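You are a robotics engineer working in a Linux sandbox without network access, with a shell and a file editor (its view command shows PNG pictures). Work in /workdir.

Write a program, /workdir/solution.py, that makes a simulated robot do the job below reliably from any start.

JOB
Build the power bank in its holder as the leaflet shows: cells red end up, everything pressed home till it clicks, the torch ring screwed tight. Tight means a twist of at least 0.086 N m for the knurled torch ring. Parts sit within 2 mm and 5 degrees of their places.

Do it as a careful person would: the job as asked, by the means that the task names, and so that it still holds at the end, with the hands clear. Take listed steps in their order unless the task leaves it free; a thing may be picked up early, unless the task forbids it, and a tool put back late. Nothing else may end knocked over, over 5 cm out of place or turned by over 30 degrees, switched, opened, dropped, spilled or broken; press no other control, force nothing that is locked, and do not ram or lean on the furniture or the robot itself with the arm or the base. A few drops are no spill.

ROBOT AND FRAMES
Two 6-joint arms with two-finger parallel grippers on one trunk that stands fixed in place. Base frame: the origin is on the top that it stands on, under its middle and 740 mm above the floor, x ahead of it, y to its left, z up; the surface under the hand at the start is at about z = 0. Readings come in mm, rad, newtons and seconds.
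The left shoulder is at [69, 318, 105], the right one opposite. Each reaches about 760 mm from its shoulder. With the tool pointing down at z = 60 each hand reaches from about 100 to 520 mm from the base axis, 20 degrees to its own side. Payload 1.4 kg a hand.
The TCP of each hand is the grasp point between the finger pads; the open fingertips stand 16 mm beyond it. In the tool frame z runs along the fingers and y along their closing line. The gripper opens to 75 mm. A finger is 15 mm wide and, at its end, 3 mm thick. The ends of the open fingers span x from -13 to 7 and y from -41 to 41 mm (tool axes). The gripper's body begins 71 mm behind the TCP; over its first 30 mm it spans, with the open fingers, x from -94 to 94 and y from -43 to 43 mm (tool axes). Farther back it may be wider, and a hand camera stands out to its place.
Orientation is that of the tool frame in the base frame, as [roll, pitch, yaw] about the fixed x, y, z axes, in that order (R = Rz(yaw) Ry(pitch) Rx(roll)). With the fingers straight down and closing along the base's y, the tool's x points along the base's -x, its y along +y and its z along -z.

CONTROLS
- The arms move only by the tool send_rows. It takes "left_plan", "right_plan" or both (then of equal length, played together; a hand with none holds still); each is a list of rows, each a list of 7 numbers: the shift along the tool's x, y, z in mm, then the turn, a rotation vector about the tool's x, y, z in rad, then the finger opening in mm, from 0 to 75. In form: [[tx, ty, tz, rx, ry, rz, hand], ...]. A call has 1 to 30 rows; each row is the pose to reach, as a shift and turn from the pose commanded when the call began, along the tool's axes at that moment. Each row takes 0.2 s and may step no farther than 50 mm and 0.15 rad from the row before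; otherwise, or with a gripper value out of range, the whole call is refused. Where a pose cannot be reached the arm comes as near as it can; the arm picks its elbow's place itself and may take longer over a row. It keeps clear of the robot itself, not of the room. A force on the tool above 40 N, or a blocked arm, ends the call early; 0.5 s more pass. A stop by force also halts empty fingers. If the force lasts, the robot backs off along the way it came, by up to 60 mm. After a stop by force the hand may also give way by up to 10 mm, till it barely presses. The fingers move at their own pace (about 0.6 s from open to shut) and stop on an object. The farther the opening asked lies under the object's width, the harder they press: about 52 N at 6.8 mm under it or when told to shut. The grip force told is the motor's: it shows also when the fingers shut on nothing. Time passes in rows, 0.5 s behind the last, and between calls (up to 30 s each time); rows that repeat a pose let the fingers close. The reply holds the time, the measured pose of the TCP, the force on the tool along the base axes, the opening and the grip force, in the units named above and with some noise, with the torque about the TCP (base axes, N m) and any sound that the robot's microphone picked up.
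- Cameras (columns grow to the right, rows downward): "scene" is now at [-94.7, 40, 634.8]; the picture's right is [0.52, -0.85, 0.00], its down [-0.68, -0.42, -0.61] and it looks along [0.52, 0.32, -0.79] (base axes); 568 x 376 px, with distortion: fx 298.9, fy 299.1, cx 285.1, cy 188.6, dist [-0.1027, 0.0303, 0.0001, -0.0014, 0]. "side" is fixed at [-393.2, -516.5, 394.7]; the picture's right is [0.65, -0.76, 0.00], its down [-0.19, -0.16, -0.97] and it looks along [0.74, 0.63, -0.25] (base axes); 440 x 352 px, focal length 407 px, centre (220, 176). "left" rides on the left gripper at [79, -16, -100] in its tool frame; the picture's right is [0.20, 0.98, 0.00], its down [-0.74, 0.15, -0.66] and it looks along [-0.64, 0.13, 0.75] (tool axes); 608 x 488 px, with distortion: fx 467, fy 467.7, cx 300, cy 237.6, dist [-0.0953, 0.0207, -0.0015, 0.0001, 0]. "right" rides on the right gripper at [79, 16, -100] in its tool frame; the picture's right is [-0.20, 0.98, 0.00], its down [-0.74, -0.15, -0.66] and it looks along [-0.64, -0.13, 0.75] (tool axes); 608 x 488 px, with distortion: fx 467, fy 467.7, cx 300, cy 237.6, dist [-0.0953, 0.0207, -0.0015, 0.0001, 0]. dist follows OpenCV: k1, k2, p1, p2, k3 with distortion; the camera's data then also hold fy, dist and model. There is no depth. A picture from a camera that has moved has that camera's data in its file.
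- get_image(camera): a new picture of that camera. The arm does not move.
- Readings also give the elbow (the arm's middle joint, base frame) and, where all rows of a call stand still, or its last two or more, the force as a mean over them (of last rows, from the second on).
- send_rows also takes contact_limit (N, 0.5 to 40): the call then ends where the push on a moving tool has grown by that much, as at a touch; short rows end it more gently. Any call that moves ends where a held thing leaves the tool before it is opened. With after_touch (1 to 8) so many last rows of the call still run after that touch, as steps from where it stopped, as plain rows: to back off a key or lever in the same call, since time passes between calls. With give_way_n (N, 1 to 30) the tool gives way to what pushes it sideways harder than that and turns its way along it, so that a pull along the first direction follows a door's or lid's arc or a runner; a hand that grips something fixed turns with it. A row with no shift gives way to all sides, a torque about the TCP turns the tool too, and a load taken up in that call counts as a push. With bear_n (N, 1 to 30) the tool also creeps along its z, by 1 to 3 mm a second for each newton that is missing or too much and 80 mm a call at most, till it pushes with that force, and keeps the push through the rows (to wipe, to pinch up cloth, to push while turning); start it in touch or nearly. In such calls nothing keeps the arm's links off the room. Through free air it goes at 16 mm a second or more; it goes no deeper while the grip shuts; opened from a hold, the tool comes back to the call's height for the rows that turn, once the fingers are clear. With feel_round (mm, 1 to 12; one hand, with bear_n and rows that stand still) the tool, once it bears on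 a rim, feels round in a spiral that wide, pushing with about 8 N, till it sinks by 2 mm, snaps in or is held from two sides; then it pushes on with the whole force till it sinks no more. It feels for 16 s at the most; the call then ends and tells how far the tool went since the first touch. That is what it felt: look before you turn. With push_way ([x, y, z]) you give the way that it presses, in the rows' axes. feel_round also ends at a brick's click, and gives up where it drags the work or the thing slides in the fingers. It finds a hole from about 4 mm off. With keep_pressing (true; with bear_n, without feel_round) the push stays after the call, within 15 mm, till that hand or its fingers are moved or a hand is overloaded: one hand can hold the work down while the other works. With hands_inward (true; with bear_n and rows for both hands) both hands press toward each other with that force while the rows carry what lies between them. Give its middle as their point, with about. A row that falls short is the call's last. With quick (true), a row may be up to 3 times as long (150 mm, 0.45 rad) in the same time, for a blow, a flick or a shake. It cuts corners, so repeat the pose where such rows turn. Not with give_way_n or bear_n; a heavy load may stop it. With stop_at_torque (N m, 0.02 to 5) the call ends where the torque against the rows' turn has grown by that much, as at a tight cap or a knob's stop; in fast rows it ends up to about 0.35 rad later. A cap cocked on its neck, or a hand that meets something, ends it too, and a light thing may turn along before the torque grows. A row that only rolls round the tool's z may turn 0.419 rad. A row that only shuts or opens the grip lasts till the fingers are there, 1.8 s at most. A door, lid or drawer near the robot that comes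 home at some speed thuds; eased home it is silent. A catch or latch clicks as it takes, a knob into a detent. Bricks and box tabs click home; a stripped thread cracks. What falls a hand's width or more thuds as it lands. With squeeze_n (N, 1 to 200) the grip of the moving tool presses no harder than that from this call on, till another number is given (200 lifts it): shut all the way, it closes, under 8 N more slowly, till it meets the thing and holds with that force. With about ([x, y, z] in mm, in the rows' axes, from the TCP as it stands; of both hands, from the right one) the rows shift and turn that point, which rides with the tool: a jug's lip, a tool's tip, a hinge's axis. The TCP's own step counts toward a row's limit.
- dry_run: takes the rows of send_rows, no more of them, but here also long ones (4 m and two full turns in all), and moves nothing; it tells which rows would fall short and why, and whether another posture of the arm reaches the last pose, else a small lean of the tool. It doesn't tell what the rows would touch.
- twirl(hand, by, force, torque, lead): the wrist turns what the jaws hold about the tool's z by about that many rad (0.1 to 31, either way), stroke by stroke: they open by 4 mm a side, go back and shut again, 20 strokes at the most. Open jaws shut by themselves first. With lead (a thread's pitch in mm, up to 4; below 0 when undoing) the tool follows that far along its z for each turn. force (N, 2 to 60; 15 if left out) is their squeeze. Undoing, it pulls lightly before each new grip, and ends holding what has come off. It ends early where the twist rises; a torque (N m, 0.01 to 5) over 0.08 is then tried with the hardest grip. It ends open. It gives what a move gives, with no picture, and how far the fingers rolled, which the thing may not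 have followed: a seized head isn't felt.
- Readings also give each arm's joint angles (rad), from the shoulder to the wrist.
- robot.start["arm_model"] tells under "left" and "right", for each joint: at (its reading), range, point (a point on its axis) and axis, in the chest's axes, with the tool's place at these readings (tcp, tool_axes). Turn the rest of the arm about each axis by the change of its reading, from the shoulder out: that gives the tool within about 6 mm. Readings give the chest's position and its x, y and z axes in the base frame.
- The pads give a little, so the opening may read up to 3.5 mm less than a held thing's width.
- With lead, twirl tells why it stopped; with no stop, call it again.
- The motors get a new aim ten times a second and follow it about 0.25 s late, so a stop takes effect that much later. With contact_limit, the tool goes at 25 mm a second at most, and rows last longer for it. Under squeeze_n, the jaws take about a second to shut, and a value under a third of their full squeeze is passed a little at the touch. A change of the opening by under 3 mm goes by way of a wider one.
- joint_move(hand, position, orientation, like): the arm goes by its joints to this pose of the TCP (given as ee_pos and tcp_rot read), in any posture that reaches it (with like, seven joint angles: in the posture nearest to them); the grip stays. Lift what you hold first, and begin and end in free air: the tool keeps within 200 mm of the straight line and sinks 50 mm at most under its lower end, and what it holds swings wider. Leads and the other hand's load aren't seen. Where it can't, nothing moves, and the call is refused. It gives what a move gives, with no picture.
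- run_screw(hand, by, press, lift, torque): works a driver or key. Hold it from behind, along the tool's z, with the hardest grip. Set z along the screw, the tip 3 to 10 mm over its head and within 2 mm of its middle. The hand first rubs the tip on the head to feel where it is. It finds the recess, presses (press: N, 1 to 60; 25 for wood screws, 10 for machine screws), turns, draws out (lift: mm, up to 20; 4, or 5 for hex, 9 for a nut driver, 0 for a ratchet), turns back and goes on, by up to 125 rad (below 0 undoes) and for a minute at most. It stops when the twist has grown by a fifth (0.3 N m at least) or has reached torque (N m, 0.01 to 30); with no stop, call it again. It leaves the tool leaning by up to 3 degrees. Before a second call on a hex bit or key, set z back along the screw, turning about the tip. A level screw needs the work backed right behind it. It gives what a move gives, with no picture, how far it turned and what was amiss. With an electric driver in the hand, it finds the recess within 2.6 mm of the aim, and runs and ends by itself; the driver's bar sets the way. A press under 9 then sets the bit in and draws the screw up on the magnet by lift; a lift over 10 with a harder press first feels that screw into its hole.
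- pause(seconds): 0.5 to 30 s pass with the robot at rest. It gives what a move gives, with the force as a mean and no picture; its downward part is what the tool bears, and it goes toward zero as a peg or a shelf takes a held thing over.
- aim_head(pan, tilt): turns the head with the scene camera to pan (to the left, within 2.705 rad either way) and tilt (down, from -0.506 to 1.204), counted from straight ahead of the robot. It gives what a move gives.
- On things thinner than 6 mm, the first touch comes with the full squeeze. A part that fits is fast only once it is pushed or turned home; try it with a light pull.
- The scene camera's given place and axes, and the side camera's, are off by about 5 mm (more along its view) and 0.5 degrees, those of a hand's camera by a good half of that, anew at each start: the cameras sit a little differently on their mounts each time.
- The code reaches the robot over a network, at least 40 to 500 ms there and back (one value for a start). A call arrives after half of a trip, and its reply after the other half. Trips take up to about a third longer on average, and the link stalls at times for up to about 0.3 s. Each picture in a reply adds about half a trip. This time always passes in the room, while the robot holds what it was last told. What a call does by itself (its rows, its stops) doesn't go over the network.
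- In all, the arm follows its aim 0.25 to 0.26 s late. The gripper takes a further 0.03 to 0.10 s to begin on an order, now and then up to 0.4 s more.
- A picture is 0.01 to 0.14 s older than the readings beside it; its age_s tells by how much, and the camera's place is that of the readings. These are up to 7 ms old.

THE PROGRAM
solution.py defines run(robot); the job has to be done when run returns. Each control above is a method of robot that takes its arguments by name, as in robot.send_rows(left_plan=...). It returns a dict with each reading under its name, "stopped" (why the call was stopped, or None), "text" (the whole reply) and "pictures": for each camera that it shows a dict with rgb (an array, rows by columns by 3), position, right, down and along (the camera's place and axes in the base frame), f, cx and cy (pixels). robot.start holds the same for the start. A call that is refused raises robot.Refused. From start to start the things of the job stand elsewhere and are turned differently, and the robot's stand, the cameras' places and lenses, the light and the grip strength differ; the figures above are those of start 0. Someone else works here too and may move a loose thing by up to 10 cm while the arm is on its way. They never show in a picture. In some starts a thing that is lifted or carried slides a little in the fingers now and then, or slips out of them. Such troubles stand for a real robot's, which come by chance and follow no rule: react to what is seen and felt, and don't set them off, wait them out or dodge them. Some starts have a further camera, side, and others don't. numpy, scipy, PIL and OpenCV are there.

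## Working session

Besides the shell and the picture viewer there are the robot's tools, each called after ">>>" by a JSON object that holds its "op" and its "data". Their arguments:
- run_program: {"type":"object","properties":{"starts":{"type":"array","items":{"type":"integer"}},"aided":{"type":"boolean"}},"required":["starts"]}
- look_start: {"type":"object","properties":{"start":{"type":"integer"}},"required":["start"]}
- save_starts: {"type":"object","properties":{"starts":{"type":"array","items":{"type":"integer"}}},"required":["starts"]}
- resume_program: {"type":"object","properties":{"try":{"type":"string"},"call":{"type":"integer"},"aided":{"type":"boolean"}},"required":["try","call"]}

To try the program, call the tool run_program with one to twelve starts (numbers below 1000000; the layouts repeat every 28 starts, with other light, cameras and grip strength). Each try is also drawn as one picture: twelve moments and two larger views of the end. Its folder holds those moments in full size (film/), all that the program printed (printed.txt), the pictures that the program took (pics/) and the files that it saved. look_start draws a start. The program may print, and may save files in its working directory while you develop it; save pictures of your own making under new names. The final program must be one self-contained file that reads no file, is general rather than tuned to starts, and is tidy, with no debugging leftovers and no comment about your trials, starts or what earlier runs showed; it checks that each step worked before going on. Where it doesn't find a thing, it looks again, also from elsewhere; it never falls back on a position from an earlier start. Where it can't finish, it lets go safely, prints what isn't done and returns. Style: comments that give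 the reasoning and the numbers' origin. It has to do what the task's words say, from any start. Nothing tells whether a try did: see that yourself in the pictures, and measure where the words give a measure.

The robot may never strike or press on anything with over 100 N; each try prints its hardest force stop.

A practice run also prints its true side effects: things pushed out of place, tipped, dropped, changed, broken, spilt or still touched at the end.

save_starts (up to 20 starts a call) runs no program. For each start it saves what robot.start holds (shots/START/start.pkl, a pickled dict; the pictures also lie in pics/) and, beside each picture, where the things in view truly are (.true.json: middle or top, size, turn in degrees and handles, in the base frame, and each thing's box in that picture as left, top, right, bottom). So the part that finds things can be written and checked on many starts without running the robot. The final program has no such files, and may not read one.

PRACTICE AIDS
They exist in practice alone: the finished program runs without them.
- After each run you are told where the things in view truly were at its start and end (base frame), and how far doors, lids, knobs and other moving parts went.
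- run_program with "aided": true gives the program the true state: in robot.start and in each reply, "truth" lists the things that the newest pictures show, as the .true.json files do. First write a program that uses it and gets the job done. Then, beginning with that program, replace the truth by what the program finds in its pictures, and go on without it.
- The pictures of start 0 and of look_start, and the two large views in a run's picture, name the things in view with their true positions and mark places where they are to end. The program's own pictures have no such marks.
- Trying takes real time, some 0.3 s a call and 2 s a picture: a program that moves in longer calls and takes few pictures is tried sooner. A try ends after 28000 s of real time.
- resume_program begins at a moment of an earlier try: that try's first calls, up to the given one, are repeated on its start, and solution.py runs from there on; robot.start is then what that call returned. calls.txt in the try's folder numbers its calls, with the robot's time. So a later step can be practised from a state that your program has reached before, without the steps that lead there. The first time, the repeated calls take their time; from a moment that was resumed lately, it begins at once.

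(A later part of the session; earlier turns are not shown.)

```bash
cd /workdir && cat mk.sh ed.py && cat src/10_kin.py src/20_cam.py src/30_parts.py
```

```text
#!/bin/bash
cat src/*.py dev/base.py "$@" > solution.py
def sub(f,a,b):
    import glob
    f=glob.glob('/workdir/src/'+f+'*')[0] if f.isdigit() else f
    s=open(f).read();assert s.count(a)==1,(f,a,s.count(a));open(f,'w').write(s.replace(a,b))
def cut(f,a,z,b):
    """replace from a up to (not including) z; z None = end of file"""
    import glob
    f=glob.glob('/workdir/src/'+f+'*')[0] if f.isdigit() else f
    s=open(f).read();assert s.count(a)==1,(f,a,s.count(a));i=s.index(a);j=len(s) if z is None else s.index(z,i+1);open(f,'w').write(s[:i]+b+s[j:])
import collections
import functools
import itertools

import numpy as np
import cv2
from scipy.spatial.transform import Rotation

# ----------------------------------------------------------------------------
# Poses. A pose is a 4 x 4 matrix, in mm.
# ----------------------------------------------------------------------------
DEG = np.pi / 180


def shift(x=0.0, y=0.0, z=0.0):
    T = np.eye(4)
    T[:3, 3] = x, y, z
    return T


def turn(axis, angle):
    """A turn about x, y or z (axis 0, 1, 2)."""
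    i, j = (axis + 1) % 3, (axis + 2) % 3
    T = np.eye(4)
    T[i, i] = T[j, j] = np.cos(angle)
    T[j, i] = np.sin(angle)
    T[i, j] = -T[j, i]
    return T


def from_vec(v):
    """The pose of a shift (first three numbers) and a rotation vector (last three)."""
    T = np.eye(4)
    T[:3, :3] = cv2.Rodrigues(np.array(v[3:6], float))[0]
    T[:3, 3] = v[:3]
    return T


def to_vec(T):
    return np.r_[T[:3, 3], Rotation.from_matrix(T[:3, :3]).as_rotvec()]


def inv(T):
    U = np.eye(4)
    U[:3, :3] = T[:3, :3].T
    U[:3, 3] = -T[:3, :3].T @ T[:3, 3]
    return U


def apply(T, points):
    return np.asarray(points, float) @ T[:3, :3].T + T[:3, 3]


def flat(x, y, z=0.0, yaw=0.0):
    """The pose of a thing that lies level."""
    return shift(x, y, z) @ turn(2, yaw)


def apart(T, U):
    """The level distance between two poses."""
    return np.linalg.norm((T - U)[:2, 3])


def yaw_of(T):
    return np.arctan2(T[1, 0], T[0, 0])


def tilt_of(T):
    return np.arccos(np.clip(abs(T[2, 2]), 0, 1))


def wrap(angle, period=2 * np.pi):
    return (angle + period / 2) % period - period / 2


DOWN = np.diag([-1.0, 1.0, -1.0, 1.0])  # the tool, fingers down and closing along y

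# ----------------------------------------------------------------------------
# The arm. Link lengths and joint ranges are those of robot.start["arm_model"].
# Joint angles here count from the posture with the upper arm upright, the
# forearm level and the fingers down, with the same signs for both arms.
# ----------------------------------------------------------------------------
ARM_BASE = {"left": np.array([60.0, 300.0, 105.0]), "right": np.array([60.0, -300.0, 105.0])}
JOINT_AXIS = (2, 1, 1, 1, 0, 2)
LINKS = (shift(20, 0, 0), shift(0, 0, 264), shift(245, 0, 60), shift(0, 0, -74), np.eye(4),
         shift(-44, 0, -166.3) @ DOWN)
STRETCHED = -np.arctan2(245, 60)  # the elbow when it is straight
JOINT_LOW = np.array([-2.58, -1.535, STRETCHED + 0.2, -3.106, -1.535, -2.059])
JOINT_HIGH = np.array([2.58, 2.059, 1.483, -0.035, 1.535, 2.059])


def joint_frames(hand, q):
    """The frame behind each of the six joints, and last the tool's."""
    T = shift(*ARM_BASE[hand])
    frames = []
    for axis, angle, link in zip(JOINT_AXIS, q, LINKS):
        T = T @ turn(axis, angle)
        frames.append(T)
        T = T @ link
    return frames + [T]


def tool_at(hand, q):
    return joint_frames(hand, q)[-1]


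def joints_for(hand, T):
    """The elbow-up joint angles for a tool pose, or None beyond the arm's length."""
    W = T @ inv(LINKS[5])
    p = W[:3, 3] - ARM_BASE[hand]
    q1 = np.arctan2(p[1], p[0])
    R = (turn(2, -q1) @ W)[:3, :3]
    pitch = np.arctan2(R[0, 2], R[2, 2])
    q5 = -np.arcsin(np.clip(R[1, 2], -1, 1))
    q6 = np.arctan2(R[1, 0], R[1, 1])
    r = np.hypot(p[0], p[1]) - 20 + 74 * np.sin(pitch)
    z = p[2] + 74 * np.cos(pitch)
    upper, fore = 264.0, np.hypot(245, 60)
    c = (r * r + z * z - upper ** 2 - fore ** 2) / (2 * upper * fore)
    if abs(c) > 0.985:
        return None
    elbow = np.arccos(c)
    q2 = np.arctan2(r, z) - np.arctan2(fore * np.sin(elbow), upper + fore * c)
    q3 = elbow + STRETCHED
    return np.array([q1, q2, q3, pitch - q2 - q3, q5, q6])


def read_pose(reply, hand):
    T = shift(*reply[hand + "_ee_pos"])
    T[:3, :3] = Rotation.from_euler("xyz", reply[hand + "_tcp_rot"]).as_matrix()
    return T


def read_joints(reply, hand):
    a = reply[hand + "_joint angles"]
    s = 1 if hand == "left" else -1
    return np.array([-s * a[0], a[1], a[3] - np.pi / 2, a[4] - np.pi / 2, s * (a[5] - np.pi / 2), s * a[6]])


# ----------------------------------------------------------------------------
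# Pictures, and fitting a thing's edges to them.
# ----------------------------------------------------------------------------
EDGE_NOISE = 0.6  # px; three times an edge point's scatter, as neighbouring points err alike


class Picture:
    """A picture with its lens. pose is the camera's pose in the base frame, as well as it is known."""

    def __init__(self, data):
        self.rgb = np.ascontiguousarray(data["rgb"])
        self.height, self.width = self.rgb.shape[:2]
        self.focal = np.array([data["f"], data.get("fy", data["f"])], float)
        self.centre = np.array([data["cx"], data["cy"]], float)
        self.dist = np.array(data.get("dist", np.zeros(5)), float)
        self.pose = shift(*data["position"])
        axes = np.column_stack([data["right"], data["down"], data["along"]])
        self.pose[:3, :3] = Rotation.from_matrix(axes).as_matrix()
        self.smooth = cv2.GaussianBlur(self.rgb.astype(np.float32), (0, 0), 0.7)
        self.clear = np.ones((self.height, self.width), bool)  # False where the robot hides the room

    def project(self, P):
        """Pixels of points given in the camera's frame."""
        z = np.maximum(P[..., 2], 1.0)
        x, y = np.clip(P[..., 0] / z, -3, 3), np.clip(P[..., 1] / z, -3, 3)
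        k1, k2, p1, p2, k3 = self.dist
        r2 = x * x + y * y
        g = 1 + r2 * (k1 + r2 * (k2 + r2 * k3))
        u = x * g + 2 * p1 * x * y + p2 * (r2 + 2 * x * x)
        v = y * g + p1 * (r2 + 2 * y * y) + 2 * p2 * x * y
        return np.stack([u, v], -1) * self.focal + self.centre

    def pixels(self, points):
        """Pixels of points given in the base frame."""
        return self.project(apply(inv(self.pose), points))

    def rays(self, uv):
        K = np.array([[self.focal[0], 0, self.centre[0]], [0, self.focal[1], self.centre[1]], [0, 0, 1]])
        xy = cv2.undistortPoints(np.array(uv, float).reshape(-1, 1, 2), K, self.dist)[:, 0]
        return np.c_[xy, np.ones(len(xy))]

    def on_plane(self, uv, z):
        """Where the pixels' rays meet the level plane at height z."""
        d = self.rays(uv) @ self.pose[:3, :3].T
        return self.pose[:3, 3] + d * ((z - self.pose[2, 3]) / np.minimum(d[:, 2:], -1e-3))

    def sees(self, uv, margin=2):
        u, v = np.rint(uv[..., 0]).astype(int), np.rint(uv[..., 1]).astype(int)
        inside = (u >= margin) & (u < self.width - margin) & (v >= margin) & (v < self.height - margin)
        return inside & self.clear[np.clip(v, 0, self.height - 1), np.clip(u, 0, self.width - 1)]


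def sample(image, uv):
    """The image's values at a two-dimensional array of pixels."""
    uv = uv.astype(np.float32)
    return cv2.remap(image, uv[..., 0], uv[..., 1], cv2.INTER_LINEAR, borderMode=cv2.BORDER_REPLICATE)


# An edge is an array with a row for each point on it: the point (3), the edge's way (3), a way that leads
# from its inner side to its outer (3), and weights (3) that sum the logarithms of red, green and blue
# to a value that falls by 1 or more from the inner side to the outer. Zero weights take any contrast.
def line(a, b, out, colour, count):
    a, b = np.array(a, float), np.array(b, float)
    points = a + (np.arange(count)[:, None] + 0.5) / count * (b - a)
    return np.c_[points, np.tile(np.r_[(b - a) / np.linalg.norm(b - a), out, colour], (count, 1))]


def circle(x, y, z, radius, colour, count, middle=0.0, span=2 * np.pi):
    a = middle + span * ((np.arange(count) + 0.5) / count - 0.5)
    c, s, o = np.cos(a), np.sin(a), np.zeros(count)
    return np.c_[x + radius * c, y + radius * s, z + o, -s, c, o, c, s, o, np.tile(colour, (count, 1))]


def sides(length, width, corner):
    """A rectangle's four sides without the rounded corners: ends, outward way and a count of points."""
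    for out, half, across, count in (((1, 0), length / 2, width / 2, 12), ((-1, 0), length / 2, width / 2, 12),
                                     ((0, 1), width / 2, length / 2, 24), ((0, -1), width / 2, length / 2, 24)):
        out = np.array(out, float)
        along = np.array([-out[1], out[0]]) * (across - corner)
        yield out * half - along, out * half + along, out, count


def box_outline(eye, length, width, low, high, corner, colour):
    """The outline of a box as the eye sees it: the foot of the near sides and the top of the far ones."""
    edges = []
    for a, b, out, count in sides(length, width, corner):
        z = low if (eye[:2] - a) @ out > 0 else high
        if z is not None:
            edges.append(line((*a, z), (*b, z), (*out, 0), colour, count))
    return edges


def hidden(eye, points, low, high):
    """Which points the box from corner low to corner high hides from the eye."""
    d = points - eye
    d = np.where(abs(d) < 1e-9, 1e-9, d)
    a, b = (np.array(low) - eye) / d, (np.array(high) - eye) / d
    enter, leave = np.minimum(a, b).max(-1), np.maximum(a, b).min(-1)
    return (enter < leave) & (enter < 1) & (leave > 0)


def moved(T, shape, eye):
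    """The edges of a shape that has the pose T."""
    edges, R = shape(apply(inv(T), eye)), T[:3, :3]
    return np.c_[apply(T, edges[:, :3]), edges[:, 3:6] @ R.T, edges[:, 6:9] @ R.T, edges[:, 9:]]


def find_edges(picture, edges, T, reach):
    """Looks across each edge point, reach pixels either way. T takes the points to the camera's frame.

    Gives the points that were found, the picture's normal at each, the place along it where the
    edge lies, and the number of points in sight."""
    P = apply(T, edges[:, :3])
    uv = picture.project(P)
    way = picture.project(P + 0.2 * edges[:, 3:6] @ T[:3, :3].T) - uv
    out = picture.project(P + 0.2 * edges[:, 6:9] @ T[:3, :3].T) - uv
    normal = np.c_[-way[:, 1], way[:, 0]] / (np.linalg.norm(way, axis=1, keepdims=True) + 1e-9)
    normal *= np.where((normal * out).sum(1) < 0, -1, 1)[:, None]
    seen = picture.sees(uv, 4) & (P[:, 2] > 30)
    edges, uv, normal = edges[seen], uv[seen], normal[seen]
    if not len(edges):
        return edges[:, :3], normal, np.zeros(0), 0
    steps = np.arange(-np.ceil(reach) - 2, np.ceil(reach) + 2.1, 0.5)
    across = uv[:, None] + steps[:, None] * normal[:, None]
    rgb = sample(picture.smooth, across)
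    # The place of an edge comes from the plain values, as the lens blurs those evenly; its kind from the logarithms.
    slope = np.linalg.norm(rgb[:, 2:] - rgb[:, :-2], axis=2)
    before, here, after = slope[:, 2:-4], slope[:, 3:-3], slope[:, 4:-2]
    log = np.log(rgb + 12)
    fall = log[:, :-8] - log[:, 8:]
    score = np.where(edges[:, 9:].any(1)[:, None], (fall * edges[:, None, 9:]).sum(2), 3 * np.linalg.norm(fall, axis=2))
    at = steps[4:-4] + 0.25 * (after - before) / np.maximum(2 * here - before - after, 1e-3)
    good = (here >= before) & (here > after) & (here > 2) & (score > 0.3) & picture.sees(across[:, 4:-4])
    merit = np.where(good, np.minimum(score, 1.2) * here ** 0.25 * (1 - 0.5 * (steps[4:-4] / (reach + 1)) ** 2), 0)
    best = merit.argmax(1)
    found = good.any(1)
    place = (uv * normal).sum(1) + at[np.arange(len(at)), best]
    return edges[found, :3], normal[found], place[found], len(edges)


class Fit:
    """A thing's pose in the camera's frame, as its edges in one picture give it.

    shape(eye) lists the edges; prior is the inverse covariance of the guess, in the thing's axes.
    info is the same for what the picture alone tells, share the part of the edge points in sight that fit."""

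    def __init__(self, picture, shape, guess, prior, reaches=(8, 5, 3, 2), start=None):
        T = guess if start is None else start
        self.share, self.count, self.info, self.pull = 0.0, 0, np.zeros((6, 6)), np.zeros(6)
        for reach in reaches:
            points, normal, place, in_sight = find_edges(picture, shape(inv(T)[:3, 3]), T, reach)
            if len(points) < 6:
                self.share, self.count = 0.0, 0
                break
            for width in (reach, 0.7 * reach, 0.5 * reach, 0.5 * reach):
                P = apply(T, points)
                uv = picture.project(P)
                miss = place - (uv * normal).sum(1)
                # What a millimetre along each of the thing's axes does to the point, across its edge.
                slope = np.stack([((picture.project(P + 0.01 * T[:3, k]) - uv) * normal).sum(1) * 100
                                  for k in range(3)], 1)
                J = np.c_[slope, np.cross(points, slope)]
                weight = np.clip(1 - (miss / (width + 0.3)) ** 2, 0, 1) ** 2 / EDGE_NOISE ** 2
                self.info, self.pull = (J.T * weight) @ J, J.T @ (weight * miss)
                step = np.linalg.solve(self.info + prior, self.pull + prior @ to_vec(inv(T) @ guess))
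                self.pull = self.pull - self.info @ step
                T = T @ from_vec(step)
            fits = abs(miss) < 0.9
            self.count, self.share = int(fits.sum()), fits.sum() / in_sight
            self.points, self.normal, self.place = points[fits], normal[fits], place[fits]
        self.pose = T


def best_fit(picture, shape, guess, prior, reaches, offsets=((0, 0, 0),)):
    """The best of the fits that begin with each of these reaches, at each of these offsets from the guess."""
    return max((Fit(picture, shape, guess, prior, [reach] + [less for less in (20, 14, 8, 5, 3, 2) if less < reach], guess @ shift(*offset))
                for offset in offsets for reach in reaches), key=lambda fit: fit.count)


def around(step, count=1):
    """Level offsets on a square grid, the nearest first."""
    return sorted(itertools.product(np.arange(-count, count + 1) * step, repeat=2), key=np.linalg.norm)


def spread(*sigmas):
    """The inverse covariance for these standard deviations: three in mm, three in degrees."""
    return np.diag(1 / (np.array(sigmas) * [1, 1, 1, DEG, DEG, DEG]) ** 2)



# ----------------------------------------------------------------------------
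# The things. Each one's frame lies in the middle of its underside, with x along its length.
# Sizes were measured in the hand cameras' pictures, with the cells' pitch of 21 mm as the scale.
# ----------------------------------------------------------------------------
ANY, BRIGHT = np.zeros(3), np.ones(3) / 3
BLUE, RED, GREEN = np.array([-1.0, 0, 1]), np.array([1.0, -1, 0]), np.array([-0.7, 1, -0.3])
GRID = [(21.0 * i, 10.5 * j) for j in (-1, 1) for i in range(-2, 3)]
HOLDER_TOP = 12.0
TOPPLED = shift(z=9) @ turn(1, 90 * DEG) @ shift(z=-32.5)  # a cell that lies with its red end along x


def rectangle(x, y, z, length, width, colour, count):
    return [line((*a + (x, y), z), (*b + (x, y), z), (*out, 0), colour, max(2, round(count * np.linalg.norm(b - a) / length)))
            for a, b, out, _ in sides(length, width, 0.8)]


def can_sides(eye, radius, low, high, colour, count):
    """The two lines along which the eye grazes an upright cylinder."""
    if np.hypot(*eye[:2]) < 1.5 * radius:
        return []
    toward, aside = np.arctan2(eye[1], eye[0]), np.arccos(radius / np.hypot(*eye[:2]))
    outs = [np.array([np.cos(a), np.sin(a), 0]) for a in (toward - aside, toward + aside)]
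    return [line(radius * out + (0, 0, low), radius * out + (0, 0, high), out, colour, count) for out in outs]


def holder_edges(eye):
    """The white plate, its four screws and the black foot with its rim."""
    top = HOLDER_TOP
    edges = box_outline(eye, 149.85, 80.08, None, top, 6, 2 * BRIGHT + BLUE)
    edges += box_outline(eye, 116.6, 53.8, top, None, 4, -BRIGHT)
    for a, b, out, count in sides(111.2, 48.2, 3):
        if (a - eye[:2]) @ out > 0.62 * (eye[2] - top):
            edges.append(line((*a, top + 6.24), (*b, top + 6.24), (*out, 0), -BRIGHT, count))
    for a, b, out, count in sides(116.6, 53.8, 4):
        if 0 < (a - eye[:2]) @ out < 0.3 * (eye[2] - top):
            edges.append(line((*a, top), (*b, top), (*out, 0), -BRIGHT, count))
    return np.vstack(edges + [circle(x, y, top + 2.58, 1.8, -2 * BRIGHT, 10) for x in (-66.93, 66.93) for y in (-29.97, 29.97)])


def blue_edges(eye):
    return np.vstack(box_outline(eye, 106.1, 43.15, 0, 2, 2, 1.5 * BLUE) + [circle(x, y, 2, 6, -1.5 * BLUE, 12) for x, y in GRID])


def grey_edges(eye):
    """The outline and the far half of each hole's rim, behind which the shaded wall shows."""
    holes = [circle(x, y, 10, 9.3, -4 * BRIGHT, 12, np.arctan2(y - eye[1], x - eye[0]), 3.0) for x, y in GRID]
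    return np.vstack(box_outline(eye, 106.8, 44, 0, 10, 2, ANY) + holes)


def orange_edges(eye):
    return np.vstack(box_outline(eye, 106.8, 43.8, 0, 10, 3, -1.5 * BLUE) + [circle(x, y, 10, 4, BLUE, 12) for x, y in GRID])


def red_edges(eye):
    strips = [edge for y in (-10.5, 10.5) for edge in rectangle(0, y, 2, 92.35, 6.3, -1.5 * RED, 16)]
    return np.vstack(box_outline(eye, 99.6, 37.55, 0, 2, 2, 1.5 * RED) + strips)


def board_edges(eye):
    """The green plate, its lamp and its two chips, less what its two sockets hide."""
    edges = box_outline(eye, 97.7, 35.7, 4.4, 6, 2, 2 * GREEN) + [circle(0, 0, 6.5, 3.1, BRIGHT, 12)]
    for at in np.array([(18, 9, 0), (-18, -9, 0)]):
        edges += [edge[1::len(edge) // 4] + np.r_[at, np.zeros(9)] for edge in box_outline(eye - at, 9, 9, 6, 7.5, 1, -2 * GREEN)]
    edges = np.vstack(edges)
    for x in (-40, 40):
        edges = edges[~hidden(eye, edges[:, :3], (x - 4.5, -8, 6), (x + 4.5, 8, 15))]
    return edges


def sleeve_outline(eye):
    """The outline, with the two upright corners that the eye grazes."""
    edges = box_outline(eye, 115.7, 52.7, 0, 80, 4, 1.5 * BLUE)
    for way in np.array([(-1, -1), (-1, 1), (1, -1), (1, 1)]):
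        if (eye[:2] * way > (57.85, 26.35)).sum() == 1:
            corner = np.r_[way * (55.85, 24.35), np.zeros(10)]
            grazed = sorted(can_sides(eye - corner[:3], 2, 3, 77, 1.5 * BLUE, 16), key=lambda edge: edge[0, 6:8] @ way)
            edges += [edge + corner for edge in grazed[1:]]
    return np.vstack(edges)


def sleeve_edges(eye):
    """A side that is seen at a flat angle mirrors the table: it is hardly blue, but still darker."""
    edges = sleeve_outline(eye)
    edges[(edges[:, 2] < 79) & (((eye - edges[:, :3]) * edges[:, 6:9]).sum(1) < 0.3 * np.linalg.norm(eye)), 9:] -= BRIGHT
    return edges


def held_sleeve_edges(eye):
    """In the hand little of the outline shows, but the lower rim does, through the sleeve."""
    rim = np.vstack(rectangle(0, 0, 0, 112, 49, -1.5 * BLUE, 30))
    mouth = rim[:, :2] + (eye[:2] - rim[:, :2]) * 80 / eye[2]
    return np.vstack([sleeve_outline(eye), rim[(abs(mouth) < (55, 23.5)).all(1)]])


def cover_edges(eye):
    """The outline, the windows for the sockets and the neck's bore."""
    windows = [edge for x in (-40.1, 40.1) for edge in rectangle(x, 0, 10.6, 8.5, 15.9, ANY, 3)]
    return np.vstack(box_outline(eye, 116, 52.75, 6.6, 10.6, 5, ANY) + windows + [circle(0, 0, 18, 10.06, -3 * BRIGHT, 32)])


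def reflector_edges(eye):
    """Both sides of the rim; the rest mirrors the room. From afar the rim is bright, and the lens blurs it to some 3 pixels.
    Near by it may mirror the dark hand."""
    half, colour = max(0.7, np.linalg.norm(eye) / 330), 4 * BRIGHT * (np.linalg.norm(eye) > 190)
    return np.vstack([circle(0, 0, 10, 9.32 + half, colour, 32), circle(0, 0, 10, 9.32 - half, -colour, 32)])


def ring_edges(eye):
    toward = np.arctan2(eye[1], eye[0])
    return np.vstack([circle(0, 0, 12, 15.7, 1.5 * RED, 24, toward + np.pi, 3.0), circle(0, 0, 0, 15.7, 1.5 * RED, 20, toward, 2.4),
                      circle(0, 0, 12, 8.8, -1.5 * RED, 20, toward, 3.4)] + can_sides(eye, 15.7, 1, 11, 1.5 * RED, 4))


def cell_top_edges(eye):
    """The white disc in its thin green rim, whose colour is lost from afar."""
    return circle(0, 0, 64, 7.42, -2.5 * GREEN + BRIGHT * (np.linalg.norm(eye) > 280), 32)


def cell_edges(eye):
    """The top and the red band. The glossy sides mirror the room, so they only serve to tell a cell from afar."""
    toward, edges = np.arctan2(eye[1], eye[0]), [cell_top_edges(eye)]
    if np.hypot(*eye[:2]) > 9 + 0.25 * (eye[2] - 64):
        edges.append(circle(0, 0, 54.57, 8.83, RED, 12, toward, 1.9))
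        edges += can_sides(eye, 8.7, 20, 40, 4 * GREEN, 10) if np.linalg.norm(eye) > 280 else [circle(0, 0, 62.22, 8.83, -RED, 12, toward, 2)]
    return np.vstack(edges)


def held_cell_edges(eye):
    """In the air the cell's foot shows too, and tells how it hangs."""
    return np.vstack([cell_edges(eye), circle(0, 0, 0, 9, 4 * GREEN, 24, np.arctan2(eye[1], eye[0]), 2.6)])


def lying_cell_edges(eye):
    """The green and the red stretch of both sides, the band's two borders and the far end."""
    def flank(eye):
        toward = np.arctan2(eye[1], eye[0])
        return np.vstack(can_sides(eye, 8.8, 2, 52, 3 * GREEN, 16) + can_sides(eye, 8.8, 56, 61, 2 * RED, 4)
                         + [circle(0, 0, z, 8.83, ANY, 8, toward, 2.2) for z in (0, 54.57, 62.22)])
    return moved(TOPPLED, flank, eye)


def rack_edges(eye):
    holes = [circle(x, 0, 18, 9.74, -2 * BRIGHT, 8, np.arctan2(eye[1], eye[0] - x), 3.0) for x in range(-80, 81, 40)]
    return np.vstack(box_outline(eye, 199.8, 30.4, None, 18, 4, 2 * BRIGHT + BLUE) + box_outline(eye, 199.8, 30.4, 0, None, 4, ANY) + holes)


class Kind:
    """A kind of thing: its edges, its size, how high over its underside the fingertips take it,
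    the heights at which it may rest, how many of it the job has, and its edges when it is held."""

    def __init__(self, name, edges, size, tip=None, rests=(0,), count=1, held_edges=None):
        self.name, self.edges, self.held_edges, self.size = name, edges, held_edges or edges, np.array(size, float)
        self.tip, self.rests, self.count = tip, rests, count
        self.round = size[0] == size[1]
        self.period = 15 if self.round else 360 if edges is lying_cell_edges else 180  # a turn (degrees) that leaves it the same
        self.offsets = around(1.4, int(edges is reflector_edges))  # where fits begin: the two sides of a thin rim look alike
        if self.round:
            self.corners = np.vstack([circle(0, 0, z, size[0] / 2, ANY, 12)[:, :3] for z in (0, size[2])])
        else:
            self.corners = np.array([(x, y, z) for x in np.linspace(-0.5, 0.5, 7) for y in (-0.5, 0, 0.5) for z in (0, 1)]) * size
        every = np.unique(np.vstack([edges(np.array([x, y, 300.0])) for x in (-150, 150) for y in (-150, 150)]).round(3), axis=0)
        self.template = every[every[:, 5] == 0][::max(1, len(every) // 90)]  # the level edges, as seen from all sides


BLUE_PLATE = Kind("blue contact plate", blue_edges, (107, 44, 2), -2, (12, 0))  # on a block of the tray, or on the table
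GREY_SPACER = Kind("grey cell spacer", grey_edges, (107, 44, 10), 5.7)
CELL = Kind("cell", cell_edges, (18, 18, 65), 58.5, (4, 0), 10, held_cell_edges)  # in a rack, or on the table
LYING_CELL = Kind("lying cell", lying_cell_edges, (65, 18, 18), 3, count=0)
ORANGE_SPACER = Kind("orange cell spacer", orange_edges, (107, 44, 10), 2.5)
RED_PLATE = Kind("red contact plate", red_edges, (100, 38, 2), -2, (12, 0))
BOARD = Kind("board", board_edges, (98, 36, 7), 1.5, (3,))  # on anything
SLEEVE = Kind("sleeve", sleeve_edges, (116, 53, 80), 35, held_edges=held_sleeve_edges)
COVER = Kind("cover", cover_edges, (116, 53, 11), 6)
REFLECTOR = Kind("reflector", reflector_edges, (20, 20, 10), 4.5)
RING = Kind("torch ring", ring_edges, (32, 32, 12), 3.5)
RACK = Kind("rack", rack_edges, (200, 31, 18), count=2)
KINDS = (BLUE_PLATE, ORANGE_SPACER, RED_PLATE, BOARD, SLEEVE, GREY_SPACER, COVER, RACK, CELL, LYING_CELL, RING, REFLECTOR)
```

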